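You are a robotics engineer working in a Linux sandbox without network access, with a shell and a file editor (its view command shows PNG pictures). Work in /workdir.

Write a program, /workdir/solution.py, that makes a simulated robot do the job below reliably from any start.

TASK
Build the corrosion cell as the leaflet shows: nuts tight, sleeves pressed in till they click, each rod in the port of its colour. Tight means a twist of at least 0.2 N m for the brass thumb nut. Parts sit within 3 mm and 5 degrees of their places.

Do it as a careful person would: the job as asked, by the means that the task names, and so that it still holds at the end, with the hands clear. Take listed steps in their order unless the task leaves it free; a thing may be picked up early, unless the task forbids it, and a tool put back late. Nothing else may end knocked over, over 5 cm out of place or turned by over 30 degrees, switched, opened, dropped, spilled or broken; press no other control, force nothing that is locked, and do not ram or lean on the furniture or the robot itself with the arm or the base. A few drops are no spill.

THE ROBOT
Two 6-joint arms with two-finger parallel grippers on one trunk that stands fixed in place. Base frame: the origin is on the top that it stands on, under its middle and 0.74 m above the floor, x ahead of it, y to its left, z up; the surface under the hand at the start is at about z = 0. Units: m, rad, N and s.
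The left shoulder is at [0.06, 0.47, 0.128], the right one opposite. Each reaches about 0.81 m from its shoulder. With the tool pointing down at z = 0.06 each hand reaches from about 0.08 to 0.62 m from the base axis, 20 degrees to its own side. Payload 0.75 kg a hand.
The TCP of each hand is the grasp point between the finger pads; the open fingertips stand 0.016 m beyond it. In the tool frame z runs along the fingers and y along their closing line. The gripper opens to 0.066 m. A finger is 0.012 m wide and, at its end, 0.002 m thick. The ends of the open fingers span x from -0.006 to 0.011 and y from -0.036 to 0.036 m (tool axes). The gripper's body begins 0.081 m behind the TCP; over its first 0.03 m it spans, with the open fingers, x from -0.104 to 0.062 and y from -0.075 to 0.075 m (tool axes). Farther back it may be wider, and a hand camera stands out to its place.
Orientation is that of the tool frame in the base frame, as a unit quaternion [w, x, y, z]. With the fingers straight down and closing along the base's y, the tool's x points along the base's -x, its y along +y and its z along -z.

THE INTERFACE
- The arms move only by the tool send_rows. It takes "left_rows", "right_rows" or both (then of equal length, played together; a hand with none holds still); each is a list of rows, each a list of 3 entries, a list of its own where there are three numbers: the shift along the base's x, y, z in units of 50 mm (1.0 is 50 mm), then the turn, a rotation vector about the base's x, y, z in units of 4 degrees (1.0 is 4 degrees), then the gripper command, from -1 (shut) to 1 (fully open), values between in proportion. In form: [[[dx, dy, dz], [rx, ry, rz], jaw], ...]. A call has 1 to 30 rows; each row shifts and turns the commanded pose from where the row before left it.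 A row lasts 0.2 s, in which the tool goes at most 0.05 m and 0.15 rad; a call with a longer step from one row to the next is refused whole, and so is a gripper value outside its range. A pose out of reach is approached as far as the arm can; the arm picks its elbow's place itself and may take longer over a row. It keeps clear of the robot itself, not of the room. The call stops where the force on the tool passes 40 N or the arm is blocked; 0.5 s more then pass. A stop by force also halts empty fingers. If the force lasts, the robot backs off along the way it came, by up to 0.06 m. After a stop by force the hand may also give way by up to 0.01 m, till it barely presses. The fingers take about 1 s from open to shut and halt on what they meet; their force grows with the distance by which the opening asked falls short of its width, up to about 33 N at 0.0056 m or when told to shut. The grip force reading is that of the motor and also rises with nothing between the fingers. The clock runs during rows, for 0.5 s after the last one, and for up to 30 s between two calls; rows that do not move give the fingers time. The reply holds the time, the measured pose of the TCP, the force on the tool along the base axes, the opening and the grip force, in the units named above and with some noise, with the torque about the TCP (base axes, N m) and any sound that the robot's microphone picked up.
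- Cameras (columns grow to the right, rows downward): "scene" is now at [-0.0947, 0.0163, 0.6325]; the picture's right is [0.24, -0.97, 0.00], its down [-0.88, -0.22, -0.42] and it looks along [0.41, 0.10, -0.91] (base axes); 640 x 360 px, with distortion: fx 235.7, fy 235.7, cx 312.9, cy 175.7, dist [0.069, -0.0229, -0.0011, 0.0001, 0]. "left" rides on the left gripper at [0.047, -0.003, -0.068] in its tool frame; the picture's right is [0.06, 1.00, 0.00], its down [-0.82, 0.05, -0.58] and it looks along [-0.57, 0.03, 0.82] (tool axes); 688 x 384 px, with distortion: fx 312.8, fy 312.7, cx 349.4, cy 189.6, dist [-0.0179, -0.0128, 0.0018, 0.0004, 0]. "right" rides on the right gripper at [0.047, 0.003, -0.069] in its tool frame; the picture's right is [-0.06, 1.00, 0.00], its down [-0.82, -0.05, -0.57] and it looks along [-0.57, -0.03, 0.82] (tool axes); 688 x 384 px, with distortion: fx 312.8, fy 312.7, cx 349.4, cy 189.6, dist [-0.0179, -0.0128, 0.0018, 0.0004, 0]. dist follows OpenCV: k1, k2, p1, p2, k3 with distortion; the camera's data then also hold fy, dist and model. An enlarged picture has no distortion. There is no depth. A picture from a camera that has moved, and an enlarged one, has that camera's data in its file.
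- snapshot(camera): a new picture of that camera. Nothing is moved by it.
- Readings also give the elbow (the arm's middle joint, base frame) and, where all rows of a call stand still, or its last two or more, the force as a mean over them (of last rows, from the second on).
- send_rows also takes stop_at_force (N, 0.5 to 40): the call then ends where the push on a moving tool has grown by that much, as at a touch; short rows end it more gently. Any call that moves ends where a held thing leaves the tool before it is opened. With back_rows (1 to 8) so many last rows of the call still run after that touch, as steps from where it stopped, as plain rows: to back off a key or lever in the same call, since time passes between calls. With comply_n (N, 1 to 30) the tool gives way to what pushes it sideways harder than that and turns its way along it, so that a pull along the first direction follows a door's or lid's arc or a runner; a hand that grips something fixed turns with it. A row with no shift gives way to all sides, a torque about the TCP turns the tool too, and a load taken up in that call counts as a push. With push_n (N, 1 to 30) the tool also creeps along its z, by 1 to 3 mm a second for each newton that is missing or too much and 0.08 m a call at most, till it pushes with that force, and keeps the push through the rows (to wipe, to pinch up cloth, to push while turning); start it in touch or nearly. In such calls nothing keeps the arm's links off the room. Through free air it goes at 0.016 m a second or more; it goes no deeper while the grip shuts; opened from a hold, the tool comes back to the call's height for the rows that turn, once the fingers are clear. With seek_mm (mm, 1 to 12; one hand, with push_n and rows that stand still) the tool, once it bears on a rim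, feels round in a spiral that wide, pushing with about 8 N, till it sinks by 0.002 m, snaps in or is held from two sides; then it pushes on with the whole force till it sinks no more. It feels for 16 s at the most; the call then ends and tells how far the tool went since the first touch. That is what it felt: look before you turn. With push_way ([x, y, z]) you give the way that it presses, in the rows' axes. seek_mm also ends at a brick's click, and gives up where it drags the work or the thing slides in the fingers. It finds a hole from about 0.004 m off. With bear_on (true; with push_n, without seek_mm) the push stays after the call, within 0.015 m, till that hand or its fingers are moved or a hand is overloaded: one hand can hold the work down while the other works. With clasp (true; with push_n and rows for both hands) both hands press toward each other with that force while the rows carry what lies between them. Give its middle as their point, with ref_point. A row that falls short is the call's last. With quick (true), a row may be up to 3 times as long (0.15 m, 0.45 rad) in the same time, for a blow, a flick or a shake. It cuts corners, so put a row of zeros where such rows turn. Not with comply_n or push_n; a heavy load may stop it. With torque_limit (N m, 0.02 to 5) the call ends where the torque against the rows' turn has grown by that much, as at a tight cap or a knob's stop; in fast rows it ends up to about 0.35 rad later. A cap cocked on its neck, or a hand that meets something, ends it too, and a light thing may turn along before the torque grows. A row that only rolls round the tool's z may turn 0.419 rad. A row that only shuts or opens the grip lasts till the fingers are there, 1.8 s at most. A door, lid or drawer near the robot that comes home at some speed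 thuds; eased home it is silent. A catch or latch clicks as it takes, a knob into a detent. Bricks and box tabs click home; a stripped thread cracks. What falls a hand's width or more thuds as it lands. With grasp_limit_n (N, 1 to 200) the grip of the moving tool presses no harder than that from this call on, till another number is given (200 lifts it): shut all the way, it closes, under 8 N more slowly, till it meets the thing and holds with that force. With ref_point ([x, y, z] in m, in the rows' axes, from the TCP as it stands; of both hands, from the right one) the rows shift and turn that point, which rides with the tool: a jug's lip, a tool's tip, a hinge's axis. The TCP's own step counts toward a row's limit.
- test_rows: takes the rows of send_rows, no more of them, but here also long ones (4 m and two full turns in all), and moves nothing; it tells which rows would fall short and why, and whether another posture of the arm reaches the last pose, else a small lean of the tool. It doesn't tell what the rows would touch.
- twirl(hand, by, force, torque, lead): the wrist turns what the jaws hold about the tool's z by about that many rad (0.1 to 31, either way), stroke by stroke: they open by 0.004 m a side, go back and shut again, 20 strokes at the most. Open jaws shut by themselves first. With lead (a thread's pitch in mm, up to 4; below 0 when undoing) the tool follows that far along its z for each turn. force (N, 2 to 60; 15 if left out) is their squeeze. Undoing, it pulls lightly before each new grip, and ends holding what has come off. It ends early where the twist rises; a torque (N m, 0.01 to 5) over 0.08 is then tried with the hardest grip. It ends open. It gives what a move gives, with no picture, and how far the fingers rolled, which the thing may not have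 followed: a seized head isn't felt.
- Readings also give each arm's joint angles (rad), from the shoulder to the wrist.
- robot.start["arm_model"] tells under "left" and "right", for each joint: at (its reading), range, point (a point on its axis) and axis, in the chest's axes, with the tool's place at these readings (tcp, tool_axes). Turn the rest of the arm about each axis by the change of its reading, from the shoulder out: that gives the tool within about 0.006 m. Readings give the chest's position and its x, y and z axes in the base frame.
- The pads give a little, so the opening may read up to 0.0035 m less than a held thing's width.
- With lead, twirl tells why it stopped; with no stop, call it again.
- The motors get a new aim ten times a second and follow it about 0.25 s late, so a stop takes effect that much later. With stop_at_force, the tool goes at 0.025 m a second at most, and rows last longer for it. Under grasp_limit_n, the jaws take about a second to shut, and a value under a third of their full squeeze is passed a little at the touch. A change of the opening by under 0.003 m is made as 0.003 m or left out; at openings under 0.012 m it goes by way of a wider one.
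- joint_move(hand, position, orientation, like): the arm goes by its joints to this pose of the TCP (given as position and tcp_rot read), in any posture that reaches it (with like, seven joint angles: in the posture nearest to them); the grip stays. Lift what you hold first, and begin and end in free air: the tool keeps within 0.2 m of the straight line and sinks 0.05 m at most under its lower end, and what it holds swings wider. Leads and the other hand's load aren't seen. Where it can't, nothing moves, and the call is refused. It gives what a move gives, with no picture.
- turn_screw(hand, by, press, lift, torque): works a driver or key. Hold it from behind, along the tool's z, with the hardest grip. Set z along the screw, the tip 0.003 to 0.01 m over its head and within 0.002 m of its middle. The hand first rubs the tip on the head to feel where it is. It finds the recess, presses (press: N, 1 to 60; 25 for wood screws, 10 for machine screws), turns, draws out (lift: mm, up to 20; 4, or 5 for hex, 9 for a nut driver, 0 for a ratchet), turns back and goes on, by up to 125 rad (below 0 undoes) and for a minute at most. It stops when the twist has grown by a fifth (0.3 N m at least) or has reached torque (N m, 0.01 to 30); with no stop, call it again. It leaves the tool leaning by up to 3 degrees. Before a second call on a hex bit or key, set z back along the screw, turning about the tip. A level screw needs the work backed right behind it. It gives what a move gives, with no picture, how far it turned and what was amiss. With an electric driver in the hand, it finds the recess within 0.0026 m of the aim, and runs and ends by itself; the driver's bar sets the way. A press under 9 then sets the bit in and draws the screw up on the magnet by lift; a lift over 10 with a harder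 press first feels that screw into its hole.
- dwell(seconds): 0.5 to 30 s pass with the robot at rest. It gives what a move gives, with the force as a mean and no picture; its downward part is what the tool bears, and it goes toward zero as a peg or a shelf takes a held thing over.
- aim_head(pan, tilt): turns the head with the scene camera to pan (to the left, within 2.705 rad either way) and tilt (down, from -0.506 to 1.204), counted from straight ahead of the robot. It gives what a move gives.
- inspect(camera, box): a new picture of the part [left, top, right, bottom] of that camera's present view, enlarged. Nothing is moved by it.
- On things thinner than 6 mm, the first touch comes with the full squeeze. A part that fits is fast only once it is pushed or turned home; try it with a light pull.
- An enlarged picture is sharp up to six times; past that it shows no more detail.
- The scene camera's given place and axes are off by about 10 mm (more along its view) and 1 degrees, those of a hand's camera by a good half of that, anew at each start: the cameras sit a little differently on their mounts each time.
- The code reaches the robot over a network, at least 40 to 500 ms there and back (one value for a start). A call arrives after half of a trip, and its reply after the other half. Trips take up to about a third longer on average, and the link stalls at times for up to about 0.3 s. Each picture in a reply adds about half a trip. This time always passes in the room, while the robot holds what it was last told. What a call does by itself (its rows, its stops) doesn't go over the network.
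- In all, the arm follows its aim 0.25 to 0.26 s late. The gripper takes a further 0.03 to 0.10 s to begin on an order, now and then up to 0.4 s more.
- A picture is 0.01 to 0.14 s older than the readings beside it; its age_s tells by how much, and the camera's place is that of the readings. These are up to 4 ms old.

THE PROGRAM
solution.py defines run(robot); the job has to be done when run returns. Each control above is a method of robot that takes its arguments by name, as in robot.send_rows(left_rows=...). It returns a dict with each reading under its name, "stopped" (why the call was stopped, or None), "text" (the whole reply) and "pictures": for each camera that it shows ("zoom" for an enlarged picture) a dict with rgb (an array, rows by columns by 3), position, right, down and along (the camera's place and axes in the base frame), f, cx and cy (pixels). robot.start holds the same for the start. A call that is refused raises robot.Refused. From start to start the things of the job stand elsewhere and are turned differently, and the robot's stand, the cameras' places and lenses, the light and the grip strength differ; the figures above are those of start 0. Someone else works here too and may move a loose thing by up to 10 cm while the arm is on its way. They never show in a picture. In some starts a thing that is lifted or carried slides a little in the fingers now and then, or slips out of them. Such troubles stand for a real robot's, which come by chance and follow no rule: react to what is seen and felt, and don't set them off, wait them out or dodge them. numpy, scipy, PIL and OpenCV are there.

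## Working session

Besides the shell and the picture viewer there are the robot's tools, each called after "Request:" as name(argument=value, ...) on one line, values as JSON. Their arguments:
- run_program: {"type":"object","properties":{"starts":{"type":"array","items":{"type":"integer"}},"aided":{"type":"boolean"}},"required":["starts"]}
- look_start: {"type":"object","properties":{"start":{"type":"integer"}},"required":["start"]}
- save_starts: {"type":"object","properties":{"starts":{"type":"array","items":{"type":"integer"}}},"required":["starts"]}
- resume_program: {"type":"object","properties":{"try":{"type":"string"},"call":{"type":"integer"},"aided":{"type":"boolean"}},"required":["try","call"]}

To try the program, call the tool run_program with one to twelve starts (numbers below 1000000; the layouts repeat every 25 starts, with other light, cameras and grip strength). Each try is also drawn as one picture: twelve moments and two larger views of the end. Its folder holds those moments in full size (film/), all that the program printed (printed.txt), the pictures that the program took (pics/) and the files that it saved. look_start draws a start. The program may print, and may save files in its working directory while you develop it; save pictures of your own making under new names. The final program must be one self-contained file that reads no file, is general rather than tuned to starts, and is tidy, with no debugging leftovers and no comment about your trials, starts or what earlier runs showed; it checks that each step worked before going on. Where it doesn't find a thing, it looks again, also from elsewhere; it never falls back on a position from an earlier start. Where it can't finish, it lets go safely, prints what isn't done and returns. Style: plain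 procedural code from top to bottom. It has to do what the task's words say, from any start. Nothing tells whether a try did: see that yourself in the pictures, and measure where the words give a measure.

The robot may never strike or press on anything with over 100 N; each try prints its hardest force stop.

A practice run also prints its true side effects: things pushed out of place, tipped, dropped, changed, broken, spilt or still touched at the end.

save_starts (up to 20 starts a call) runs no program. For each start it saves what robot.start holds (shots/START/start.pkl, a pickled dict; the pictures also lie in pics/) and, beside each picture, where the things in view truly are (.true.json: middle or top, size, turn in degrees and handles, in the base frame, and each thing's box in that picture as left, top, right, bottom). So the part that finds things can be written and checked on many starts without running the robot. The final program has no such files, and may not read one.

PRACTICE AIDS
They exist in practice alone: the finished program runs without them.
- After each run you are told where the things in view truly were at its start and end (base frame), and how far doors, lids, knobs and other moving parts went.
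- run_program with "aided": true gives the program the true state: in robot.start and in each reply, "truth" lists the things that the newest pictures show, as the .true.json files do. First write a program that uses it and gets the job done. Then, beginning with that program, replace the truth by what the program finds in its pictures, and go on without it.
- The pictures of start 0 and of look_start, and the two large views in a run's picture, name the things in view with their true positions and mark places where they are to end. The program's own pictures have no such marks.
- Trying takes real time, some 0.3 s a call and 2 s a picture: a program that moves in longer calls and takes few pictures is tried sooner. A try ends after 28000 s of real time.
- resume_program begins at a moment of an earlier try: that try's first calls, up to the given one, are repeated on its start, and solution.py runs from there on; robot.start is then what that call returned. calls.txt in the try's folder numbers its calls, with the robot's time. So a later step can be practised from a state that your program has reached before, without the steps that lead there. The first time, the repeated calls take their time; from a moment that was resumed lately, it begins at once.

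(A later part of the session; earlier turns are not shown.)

```bash
cd /workdir && grep -v '  spot\|  placing' runs/028_start1/log.txt | cut -c1-260 | head -170
```

```text
[0|0|0] STEP clear_the_view [] 
[8|15|10] STEP calibrate_all [] 
[18|15|19] scene view #1
[18|15|36]   rods [0.9  0.9  0.9  0.89 0.92 0.88]
[25|54|65] sight right #2 (179.0 -3.1 -1.9 | tilt -0.9 0.4 yaw -11.8) 0.97 was (172.4 -3.1 0.0 | tilt 0.0 0.0 yaw -12.3) TRUE 174 -1 z 0..120 yaw -103.0
[28|62|72] sight right #3 (169.2 -1.1 0.9 | tilt 0.4 -0.1 yaw -11.6) 0.94 was (171.5 -0.0 0.0 | tilt 0.0 0.0 yaw -11.6) TRUE 174 -1 z 0..120 yaw -103.0
[31|70|79] sight right #4 (173.6 -0.3 -0.1 | tilt -0.0 0.1 yaw -12.5) 0.96 was (173.0 0.4 0.0 | tilt 0.0 0.0 yaw -12.4) TRUE 174 -1 z 0..120 yaw -103.0
[34|78|87] sight right #5 (174.0 -0.5 -0.2 | tilt -0.2 0.2 yaw -12.7) 0.92 was (173.8 0.0 0.0 | tilt 0.0 0.0 yaw -12.7) TRUE 174 -1 z 0..120 yaw -103.0
[37|84|93] sight right #6 (173.4 0.1 0.2 | tilt -0.1 0.1 yaw -12.6) 0.99 was (173.2 0.3 0.0 | tilt 0.0 0.0 yaw -12.5) TRUE 174 -1 z 0..120 yaw -103.0
[37|84|93] calibrated right [0.46 0.24 0.23 0.16 0.26] offsets [ 0.   -2.07 -3.21 14.9  -5.82 16.47] base (0.0 0.0 0.0 | tilt 0.0 0.0 yaw 0.0)
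[45|102|107] sight left #7 (232.0 373.9 0.8 | tilt -0.4 3.0 yaw -117.7) 1.00 was (228.6 395.1 0.0 | tilt 0.0 0.0 yaw -117.9) TRUE 233 389 z 0..28 yaw 152.0
[48|110|113] sight left #8 (228.6 395.0 0.2 | tilt 0.2 -0.0 yaw -117.9) 1.00 was (229.4 392.5 0.0 | tilt 0.0 0.0 yaw -117.9) TRUE 233 389 z 0..28 yaw 152.0
[51|118|120] sight left #9 (229.1 393.9 -0.4 | tilt -0.0 -0.1 yaw -117.5) 0.99 was (229.1 393.7 0.0 | tilt 0.0 0.0 yaw -117.6) TRUE 233 389 z 0..28 yaw 152.0
[54|124|126] sight left #10 (230.1 393.4 -0.2 | tilt -0.0 0.1 yaw -117.6) 1.00 was (229.7 393.4 0.0 | tilt 0.0 0.0 yaw -117.6) TRUE 233 389 z 0..28 yaw 152.0
[57|130|131] sight left #11 (230.6 393.4 -0.3 | tilt -0.0 0.0 yaw -117.7) 1.00 was (230.0 393.3 0.0 | tilt 0.0 0.0 yaw -117.7) TRUE 233 389 z 0..28 yaw 152.0
[60|138|139] sight left #12 (177.4 2.5 -0.2 | tilt -0.1 -0.0 yaw -12.1) 0.90 was (173.2 0.2 0.0 | tilt 0.0 0.0 yaw -12.6) TRUE 174 -1 z 0..120 yaw -103.0
[63|147|147] sight left #13 (176.9 1.9 0.4 | tilt -0.0 0.0 yaw -12.2) 0.96 was (177.0 2.5 0.0 | tilt 0.0 0.0 yaw -12.2) TRUE 174 -1 z 0..120 yaw -103.0
[63|147|147] calibrated left [0.26 0.21 0.26 0.24 0.35 0.26 0.25] offsets [ 0.    4.95 -4.55 45.75 24.27 -3.7 ] base (-3.8 -0.9 0.0 | tilt 0.0 0.0 yaw -0.4)
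[75|158|163] scene view #14
[75|158|179] eye [-2.91  7.58 14.49 10.3  -0.85 -0.89] misfit 1.04
[75|158|189]   rods [0.89 0.89 0.89 0.87 0.91 0.86]
[75|158|193] stock 
   leaflet (352.0 28.0 0.0 | tilt 0.0 0.0 yaw 0.0)  
   rack (292.0 -290.0 0.0 | tilt 0.0 0.0 yaw 4.0)  
   stand (173.2 0.2 0.0 | tilt 0.0 0.0 yaw -12.6) TRUE 174 -1 z 0..120 yaw -103.0 
   jar (86.5 167.5 0.0 | tilt 0.0 0.0 yaw -0.0) TRUE 88 167 z 0..82 yaw -83.0 
   gasket (247.7 192.2 0.0 | tilt 0.0 0.0 yaw 0.0) TRUE 250 191 z 0..11 yaw -68.0 
   lid (229.4 390.3 0.0 | tilt 0.0 0.0 yaw -118.1) TRUE 233 389 z 0..28 yaw 152.0 
   nut (128.1 -178.1 0.0 | tilt 0.0 0.0 yaw -0.0) TRUE 128 -179 z 0..15 yaw 120.0 
   nut (61.7 -157.4 0.0 | tilt 0.0 0.0 yaw 0.0) TRUE 62 -158 z 0..15 yaw -109.0 
   nut (226.8 -469.7 0.0 | tilt 0.0 0.0 yaw -0.0) TRUE 225 -471 z 0..15 yaw -143.0 
   sleeve (315.6 -38.9 0.0 | tilt 0.0 0.0 yaw -0.0) TRUE 316 -41 z 0..23 yaw -126.0 
   sleeve (164.6 -343.9 0.0 | tilt 0.0 0.0 yaw 0.0) TRUE 109 -322 z 0..23 yaw 56.0 
   sleeve (204.3 -394.0 0.0 | tilt 0.0 0.0 yaw 0.0)  
   sleeve (110.8 -322.1 0.0 | tilt 0.0 0.0 yaw 0.0) TRUE 109 -322 z 0..23 yaw 56.0 
   sleeve (152.3 -129.1 0.0 | tilt 0.0 0.0 yaw 0.0) TRUE 152 -130 z 0..23 yaw -1.0 
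   sleeve (109.0 -267.6 0.0 | tilt 0.0 0.0 yaw 0.0) TRUE 109 -322 z 0..23 yaw 56.0 
   green rod (293.6 -312.9 6.0 | tilt 0.0 0.0 yaw 0.0) TRUE 293 -315 z 6..147 yaw -86.0 
   red rod (284.0 -175.3 6.0 | tilt 0.0 0.0 yaw 0.0) TRUE 285 -177 z 6..129 yaw -86.0 
   red rod (296.8 -358.8 6.0 | tilt 0.0 0.0 yaw 0.0) TRUE 296 -361 z 6..129 yaw -86.0 
   yellow rod (287.2 -221.2 6.0 | tilt 0.0 0.0 yaw 0.0) TRUE 285 -177 z 6..129 yaw -86.0 
   blue rod (290.4 -267.1 6.0 | tilt 0.0 0.0 yaw 0.0) TRUE 290 -269 z 6..129 yaw -86.0 
   purple rod (300.0 -404.7 6.0 | tilt 0.0 0.0 yaw 0.0) TRUE 296 -361 z 6..129 yaw -86.0
[75|158|193] STEP install_next ['jar'] 
[75|158|194] PLAN jar left [285.   0.] 0.5857900797508828
[77|194|211] measure jar #15 (85.8 168.0 -0.7 | tilt -0.1 0.1 yaw -0.0) 0.52 was (86.5 167.5 0.0 | tilt 0.0 0.0 yaw -0.0) TRUE 88 167 z 0..82 yaw -83.0
[81|202|216] closed in (0.4 0.4 0.0 | tilt 0.0 0.1 yaw -0.0)
[82|202|217] measure jar #16 (85.7 168.1 -0.3 | tilt -0.0 0.1 yaw -0.0) 0.45 was (85.8 168.0 -0.7 | tilt 0.0 0.0 yaw -0.0) TRUE 88 167 z 0..82 yaw -83.0
[83|204|218] closed 0.0035 32.6
[85|206|222] load jar #17 0.56 [ 0.04 -0.03  1.11 -0.35 -0.39  0.02] (86.4 170.3 37.0 | tilt -0.7 -0.1 yaw 0.1) TRUE 89 171 z 37..121 yaw -83.0
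[87|213|230] load jar #18 0.51 [-0.07  0.48 -0.12  0.38  0.6   0.01] (172.6 -0.4 135.6 | tilt 0.7 -0.1 yaw 32.4) TRUE 174 -1 z 136..219 yaw -51.0
[88|213|231] measure stand #19 (173.3 0.7 -0.1 | tilt -0.1 0.0 yaw -12.6) 0.88 was (173.2 0.2 0.0 | tilt 0.0 0.0 yaw -12.6) TRUE 174 -1 z 0..120 yaw -103.0
[91|220|239] load jar #20 0.46 [ 0.7   0.43 -0.52 -0.64 -0.48  0.46] (174.0 -0.8 21.5 | tilt -1.1 0.6 yaw 31.9) TRUE 174 -2 z 21..105 yaw -51.0
[91|220|239] line_up [ 0.32 -0.21] 6.2 [-1.65  0.27 -4.46  0.69 -0.04 -1.4 ]
[92|224|242] dipped to -0.2 of 6.4 [ 0.23  0.86 -0.16] [ 1.7 -2.5 -3.1]
[92|224|242] lowered to -0.2 [ 0.23  0.86 -0.16]
[97|232|250] measure stand #21 (173.2 0.6 -0.0 | tilt -0.1 -0.0 yaw -12.6) 0.93 was (173.3 0.7 -0.1 | tilt 0.0 0.0 yaw -12.6) TRUE 174 -1 z 0..120 yaw -103.0
[98|232|252] measure jar #22 (173.8 -0.1 8.5 | tilt -0.0 0.0 yaw 32.4) 0.72 was (173.2 0.6 9.0 | tilt 0.0 0.0 yaw 32.4) TRUE 175 -1 z 9..91 yaw -51.0
[98|232|252] seated jar [ 0.56 -0.69 -0.45]
[98|232|252] STEP install_next ['gasket'] 
[98|232|254] PLAN gasket left [300.   0.] 1.957358516982843
[100|241|259] measure gasket #23 (247.7 192.3 0.1 | tilt -0.1 -0.1 yaw 0.0) 0.92 was (247.7 192.2 0.0 | tilt 0.0 0.0 yaw 0.0) TRUE 250 191 z 0..11 yaw -68.0
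[102|246|262] closed in (-0.9 0.2 -0.3 | tilt 0.1 0.1 yaw 0.0)
[103|246|263] measure gasket #24 (247.3 192.3 -0.1 | tilt -0.1 -0.1 yaw 0.0) 0.96 was (247.7 192.3 0.1 | tilt 0.0 0.0 yaw 0.0) TRUE 250 191 z 0..11 yaw -68.0
[104|248|264] closed 0.0106 32.9
[106|250|268] load gasket #25 0.85 [-0.15  0.32  0.58 -0.19 -0.02  0.16] (248.0 192.3 39.2 | tilt -0.5 0.1 yaw 0.1) TRUE 251 191 z 39..51 yaw -68.0
[108|256|277] load gasket #26 0.85 [-0.06  0.02 -0.   -0.06  0.05  0.04] (173.4 -0.6 138.5 | tilt 0.0 -0.1 yaw -73.0) TRUE 175 -2 z 138..150 yaw -141.0
[109|256|279] measure stand #27 (173.0 0.2 -0.0 | tilt -0.1 0.0 yaw -12.6) 0.70 was (173.2 0.6 -0.0 | tilt 0.0 0.0 yaw -12.6) TRUE 174 -1 z 0..120 yaw -103.0
[112|262|285] load gasket #28 0.85 [-0.04 -0.    0.04 -0.1  -0.05  0.02] (171.5 -0.2 96.8 | tilt -0.0 0.7 yaw -72.4) TRUE 173 -1 z 96..109 yaw -141.0
[112|262|285] line_up [-2.14  0.7 ] 5.8 [-3.79 -4.29  3.6  -1.85  0.02 -6.67]
[114|266|289] line_up [ 0.2  -0.54] 3.5 [ 0.08  4.31 -1.79  0.77  0.04  2.34]
[116|269|292] line_up [-0.49  0.54] 7.6 [-0.43 -5.27 -0.82 -0.46  4.28  2.34]
[118|272|296] line_up [-0.44 -0.4 ] 2.2 [-1.53  7.78 -3.1   1.37  2.9   1.07]
[119|275|299] dipped to -0.1 of 8.0 [ 0.44 -0.54 -0.09] [ 1.5 -4.   1.1]
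[119|275|299] lowered to -0.1 [ 0.44 -0.54 -0.09]
[124|285|307] measure stand #29 (173.1 0.2 0.1 | tilt -0.0 0.0 yaw -12.6) 0.61 was (173.0 0.2 -0.0 | tilt 0.0 0.0 yaw -12.6) TRUE 174 -1 z 0..120 yaw -103.0
[125|285|308] measure gasket #30 (174.0 -1.0 83.4 | tilt -0.0 -0.0 yaw -72.6) 0.92 was (173.7 -0.5 83.1 | tilt 0.0 0.0 yaw -72.6) TRUE 175 -2 z 83..94 yaw -141.0
[125|285|308] seated gasket [ 0.3  -0.54  0.37]
[125|285|308] STEP install_next ['lid'] 
[125|285|308] PLAN lid left [255.   0.] 0.767188606499067
[127|289|312] measure stand #31 (173.1 0.4 -0.5 | tilt -0.1 0.0 yaw -12.5) 0.68 was (173.1 0.2 0.1 | tilt 0.0 0.0 yaw -12.6) TRUE 174 -1 z 0..120 yaw -103.0
[129|295|316] measure lid #32 (229.4 390.2 -0.0 | tilt -0.0 0.1 yaw -118.1) 1.00 was (229.4 390.3 0.0 | tilt 0.0 0.0 yaw -118.1) TRUE 233 389 z 0..28 yaw 152.0
[131|300|319] closed in (0.8 0.0 -1.0 | tilt -0.2 0.1 yaw 0.3)
[132|300|320] measure lid #33 (229.2 390.4 -0.1 | tilt 0.0 0.1 yaw -118.1) 0.96 was (229.4 390.2 -0.0 | tilt 0.0 0.0 yaw -118.1) TRUE 233 389 z 0..28 yaw 152.0
[133|302|322] closed 0.0283 32.5
[135|304|325] load lid #34 0.99 [-0.15  0.72  0.15  0.1  -0.12 -0.07] (229.9 389.8 39.9 | tilt 0.0 0.3 yaw -118.1) TRUE 234 388 z 40..68 yaw 152.0
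[138|314|336] load lid #35 0.98 [-0.01  0.01  0.   -0.02 -0.04  0.  ] (171.2 2.1 144.4 | tilt -0.3 -0.0 yaw -12.5) TRUE 172 1 z 144..173 yaw -103.0
[141|320|341] load lid #36 0.99 [-0.    0.01 -0.01  0.02  0.03 -0.01] (172.5 -0.8 128.0 | tilt -0.5 0.9 yaw -12.4) TRUE 174 -2 z 126..158 yaw -102.0
[141|320|341] line_up [-0.56 -1.17] 8.4 [-4.32 -2.1  -8.14  5.52  4.36 -6.44]
[143|323|344] line_up [-0.47  1.47] 8.2 [-0.8  -9.96  5.35  1.22  0.9  -0.09]
[145|326|347] line_up [0.45 2.35] 5.7 [ 0.73 -6.74  8.36  2.79  0.43  1.99]
[147|329|350] line_up [ 0.59 -1.33] 3.9 [-0.05  6.91 -7.55  1.2   1.86  0.2 ]
[149|333|355] line_up [ 0.02 -0.18] 5.4 [-0.9  -4.53  5.91  1.81 -7.08 -0.95]
[150|336|358] dipped to 18.2 of 26.0 [ 0.45  0.41 18.19] [-0.8  5.1 -4.7]
[151|338|361] sink [ 0.73 -0.26  4.04] [-2.1  9.2 -5.3] 0.0282
[152|340|366] sink [0.56 0.45 5.31] [ 2.2 -8.4  7.1] 0.0283
[152|340|366] lowered to -0.7 [ 0.5   0.2  -0.69]
[157|350|379] measure lid #37 (173.4 -0.2 93.8 | tilt -0.1 0.0 yaw -12.6) 0.99 was (173.1 0.4 93.5 | tilt 0.0 0.0 yaw -12.5) TRUE 174 -1 z 94..122 yaw -103.0
[157|350|379] seated lid [ 0.33 -0.62  0.32]
[157|350|379] STEP install_next ['nut'] 
[157|350|381] PLAN nut right [105.   0.] 2.1872827238461503
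[161|368|394] measure nut #38 (128.4 -179.7 1.5 | tilt 0.0 0.0 yaw -0.0) 0.70 was (128.1 -178.1 0.0 | tilt 0.0 0.0 yaw -0.0) TRUE 128 -179 z 0..15 yaw 120.0
[164|375|397] closed in (-0.2 -0.7 0.6 | tilt -0.0 -0.0 yaw -0.1)
[165|375|398] measure nut #39 (129.1 -180.5 1.6 | tilt 0.1 -0.0 yaw -0.0) 0.68 was (128.4 -179.7 1.5 | tilt 0.0 0.0 yaw -0.0) TRUE 128 -179 z 0..15 yaw 120.0
[166|377|400] closed 0.0259 33.0
[168|379|403] load nut #40 0.83 [-1.85 -0.13  1.83  0.08  1.57  0.  ] (129.4 -180.3 38.9 | tilt -0.7 1.6 yaw 0.0) TRUE 129 -180 z 39..54 yaw 120.0
[170|385|412] load nut #41 0.86 [-0.05  0.08  0.03 -0.94 -0.23 -0.02] (237.7 -14.6 160.0 | tilt 0.6 -1.0 yaw -35.2) TRUE 239 -15 z 159..175 yaw 85.0
[171|385|413] measure lid #42 (173.4 0.1 94.0 | tilt -0.0 -0.0 yaw -12.7) 0.88 was (173.1 0.4 93.5 | tilt 0.0 0.0 yaw -12.5) TRUE 174 -1 z 94..122 yaw -103.0
[174|392|418] load nut #43 0.86 [ 0.08  0.   -0.15 -0.36  0.1   0.01] (235.3 -14.4 124.3 | tilt 0.1 -0.3 yaw -35.2) TRUE 237 -15 z 123..140 yaw 85.0
[174|392|418] line_up [-1.58 -0.29] 4.2 [ 3.58  0.61  1.98 -2.06  1.13  4.65]
[176|395|422] line_up [ 0.56 -1.03] 5.3 [-1.26 -2.1   2.47 -1.25  0.67  0.87]
[178|398|425] line_up [ 0.66 -0.02] 5.0 [ -0.92  -5.1    8.44  -0.84 -10.41   1.08]
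[180|402|429] line_up [-0.06 -0.53] 2.8 [-0.54  6.52 -3.53  0.63  6.23  0.9 ]
[181|405|433] dipped to 7.3 of 16.0 [-0.29  0.48  7.3 ] [-1.9 -6.5 -7.6]
[181|405|433] lowered to 7.3 [-0.29  0.48  7.3 ]
[185|411|441] measure lid #44 (173.4 0.0 93.9 | tilt 0.2 0.0 yaw -12.5) 0.91 was (173.4 0.1 94.0 | tilt 0.0 0.0 yaw -12.7) TRUE 174 -1 z 94..122 yaw -103.0
[186|411|442] measure nut #45 (236.9 -13.6 110.8 | tilt -0.0 -0.0 yaw -35.0) 0.85 was (236.9 -14.0 111.4 | tilt 0.0 0.0 yaw -35.0) TRUE 238 -15 z 111..126 yaw 85.0
[186|411|442] seated nut [ 0.05  0.45 -0.62]
[186|411|442] STEP install_next ['nut'] 
[186|411|444] PLAN nut right [90.  0.] 2.3636338049745467
[188|419|450] measure nut #46 (62.1 -159.1 1.1 | tilt -0.0 -0.0 yaw 0.0) 0.66 was (61.7 -157.4 0.0 | tilt 0.0 0.0 yaw 0.0) TRUE 62 -158 z 0..15 yaw -109.0
[190|424|453] closed in (0.8 -0.9 1.0 | tilt 0.2 0.1 yaw 0.3)
[191|424|454] measure nut #47 (62.4 -157.9 -1.1 | tilt 0.0 0.0 yaw 0.0) 0.76 was (62.1 -159.1 1.1 | tilt 0.0 0.0 yaw 0.0) TRUE 62 -158 z 0..15 yaw -109.0
[192|427|456] closed 0.0261 33.2
[194|429|460] load nut #48 0.80 [ 0.38 -0.45 -0.39  0.04  1.28  0.  ] (64.3 -160.3 37.4 | tilt -0.1 1.7 yaw -0.3) TRUE 64 -159 z 38..53 yaw -109.0
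[196|436|469] load nut #49 0.79 [ 0.01 -0.01  0.01  0.18  0.15 -0.  ] (147.1 60.3 162.5 | tilt -0.4 -0.5 yaw -12.7) TRUE 149 60 z 163..179 yaw -122.0
[197|436|470] measure lid #50 (173.2 -0.5 93.1 | tilt 0.1 0.3 yaw -12.5) 0.97 was (173.4 0.0 93.9 | tilt 0.0 0.0 yaw -12.5) TRUE 174 -1 z 94..122 yaw -103.0
[200|442|476] load nut #51 0.78 [ 0.02 -0.   -0.03  0.22  0.03  0.  ] (148.3 57.0 123.1 | tilt -0.3 0.1 yaw -12.4) TRUE 150 57 z 123..139 yaw -122.0
[200|442|476] line_up [ 0.04 -2.66] 3.9 [ 0.26 -2.01  6.95 -2.58  5.25 -1.16]
[202|446|480] line_up [0.7  0.12] 1.9 [-1.46  3.1   4.94  0.53 -5.63 -1.93]
[204|449|484] line_up [-1.28 -0.53] 6.9 [ 1.52 -9.31 10.38  1.62 -6.29 -0.45]
[206|452|487] line_up [-0.62 -0.21] 7.4 [ 1.09 -7.64  5.66 -0.07 -3.84 -0.86]
[207|456|492] dipped to 9.3 of 16.0 [-0.43 -0.37  9.35] [-0.1 -3.8 -2.7]
[208|458|495] sink [-0.94  0.44  1.87] [ -2.6 -11.9  -4.8] 0.0261
[208|458|495] lowered to 7.4 [-0.96  0.55  7.38]
[212|464|506] measure lid #52 (173.3 -0.4 93.0 | tilt 0.1 0.2 yaw -12.5) 1.00 was (173.2 -0.5 93.1 | tilt 0.0 0.0 yaw -12.5) TRUE 174 -1 z 94..122 yaw -103.0
[213|464|508] measure nut #53 (148.0 60.3 110.9 | tilt 0.0 -0.0 yaw -12.5) 0.65 was (148.4 59.7 110.5 | tilt 0.0 0.0 yaw -12.5) TRUE 150 60 z 111..126 yaw -121.0
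[213|464|508] seated nut [-0.41  0.63  0.39]
[213|464|508] STEP install_next ['nut'] 
[213|464|510] PLAN nut right [0. 0.] 2.1820054744444115
[215|474|516] measure nut #54 (227.4 -469.1 0.3 | tilt -0.0 -0.0 yaw -0.0) 0.81 was (226.8 -469.7 0.0 | tilt 0.0 0.0 yaw -0.0) TRUE 225 -471 z 0..15 yaw -143.0
[217|479|519] closed in (0.6 1.0 0.7 | tilt 0.2 0.1 yaw -0.0)
[218|479|520] measure nut #55 (227.1 -469.4 0.2 | tilt -0.0 -0.0 yaw -0.0) 0.75 was (227.4 -469.1 0.3 | tilt 0.0 0.0 yaw -0.0) TRUE 225 -471 z 0..15 yaw -143.0
[219|482|521] closed 0.0259 33.2
[221|484|524] load nut #56 0.85 [ 0.69  1.37 -0.69  0.25  1.32 -0.01] (226.5 -467.1 40.9 | tilt 1.2 0.3 yaw 0.1) TRUE 225 -468 z 40..55 yaw -143.0
[223|491|533] load nut #57 0.82 [-0.05 -0.03  0.06  0.2  -0.09  0.  ] (131.3 -45.4 158.0 | tilt -0.2 0.0 yaw -12.7) TRUE 133 -46 z 158..174 yaw -156.0
[224|491|535] measure lid #58 (174.0 -0.8 93.5 | tilt -0.0 0.0 yaw -12.5) 0.98 was (173.3 -0.4 93.0 | tilt 0.0 0.0 yaw -12.5) TRUE 174 -1 z 94..122 yaw -103.0
[227|497|541] load nut #59 0.83 [ 0.    0.   -0.01  0.08 -0.01  0.  ] (125.9 -46.0 121.7 | tilt -0.2 -0.3 yaw -12.6) TRUE 127 -47 z 122..138 yaw -156.0
[227|497|541] line_up [-0.16 -1.46] 2.1 [ 1.49  0.91  8.39 -3.27 -3.92  3.86]
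[229|501|545] line_up [-0.28  0.32] 3.6 [ 1.55  5.1  -2.56 -1.58  2.    3.43]
[230|504|549] dipped to 7.0 of 16.0 [-1.31  1.17  6.98] [-0.7 -4.4 -6.6]
[230|504|549] lowered to 7.0 [-1.31  1.17  6.98]
[234|510|557] measure lid #60 (174.0 -0.8 93.3 | tilt -0.1 -0.1 yaw -12.7) 1.00 was (174.0 -0.8 93.5 | tilt 0.0 0.0 yaw -12.5) TRUE 174 -1 z 94..122 yaw -103.0
[235|510|558] measure nut #61 (125.5 -43.8 110.2 | tilt -0.0 -0.0 yaw -12.7) 0.81 was (125.9 -44.6 110.8 | tilt 0.0 0.0 yaw -12.7) TRUE 126 -44 z 111..126 yaw -158.0
[235|510|558] seated nut [-0.41  0.77 -0.65]
[235|510|558] STEP run_down [] 
[235|510|558] UPRIGHT nut right 68.70113450309763 0.0 0.6154566206149711
[237|517|563] measure lid #62 (173.4 -0.1 93.9 | tilt 0.4 -0.1 yaw -12.5) 0.88 was (174.0 -0.8 93.3 | tilt 0.0 0.0 yaw -12.7) TRUE 174 -1 z 94..122 yaw -103.0
[238|517|564] measure nut #63 (236.9 -13.6 110.6 | tilt 0.0 -0.0 yaw -35.0) 0.83 was (236.8 -14.1 111.4 | tilt 0.0 0.0 yaw -35.0) TRUE 238 -15 z 111..126 yaw 85.0
[238|517|564] nut height 7.5, measured 6.6
[243|527|569] closed in (-0.6 0.1 -0.6 | tilt -0.2 -0.0 yaw 0.0)
[243|527|569] span [np.float64(-2.6000000000000005), np.float64(2.6000000000000005)]
[246|534|574] regrip [-1.09 -0.07 -0.77] 0.0264 11.9
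[247|538|584] rolled to 2.60 lag 10.6 torque 0.05 [ 0.8 -0.9  1.7] [236.75 -16.2  131.67]
[250|545|592] regrip [ 0.02 -0.11  0.72] 0.0266 12.6
[251|549|602] rolled to 2.60 lag 13.7 torque 0.03 [-1.2 -3.7  0. ] [236.38 -14.23 131.53]
[255|558|611] regrip [-0.51 -0.63 -0.91] 0.0264 12.3
[256|562|620] rolled to 2.60 lag 15.2 torque 0.03 [-2.  -4.  -0.3] [236.86 -15.06 128.54]
[259|569|628] regrip [ 0.24 -0.39  0.7 ] 0.0264 12.1
[260|573|639] rolled to 2.60 lag 16.8 torque 0.05 [-1.  -1.8  0.4] [236.39 -14.22 130.04]
```

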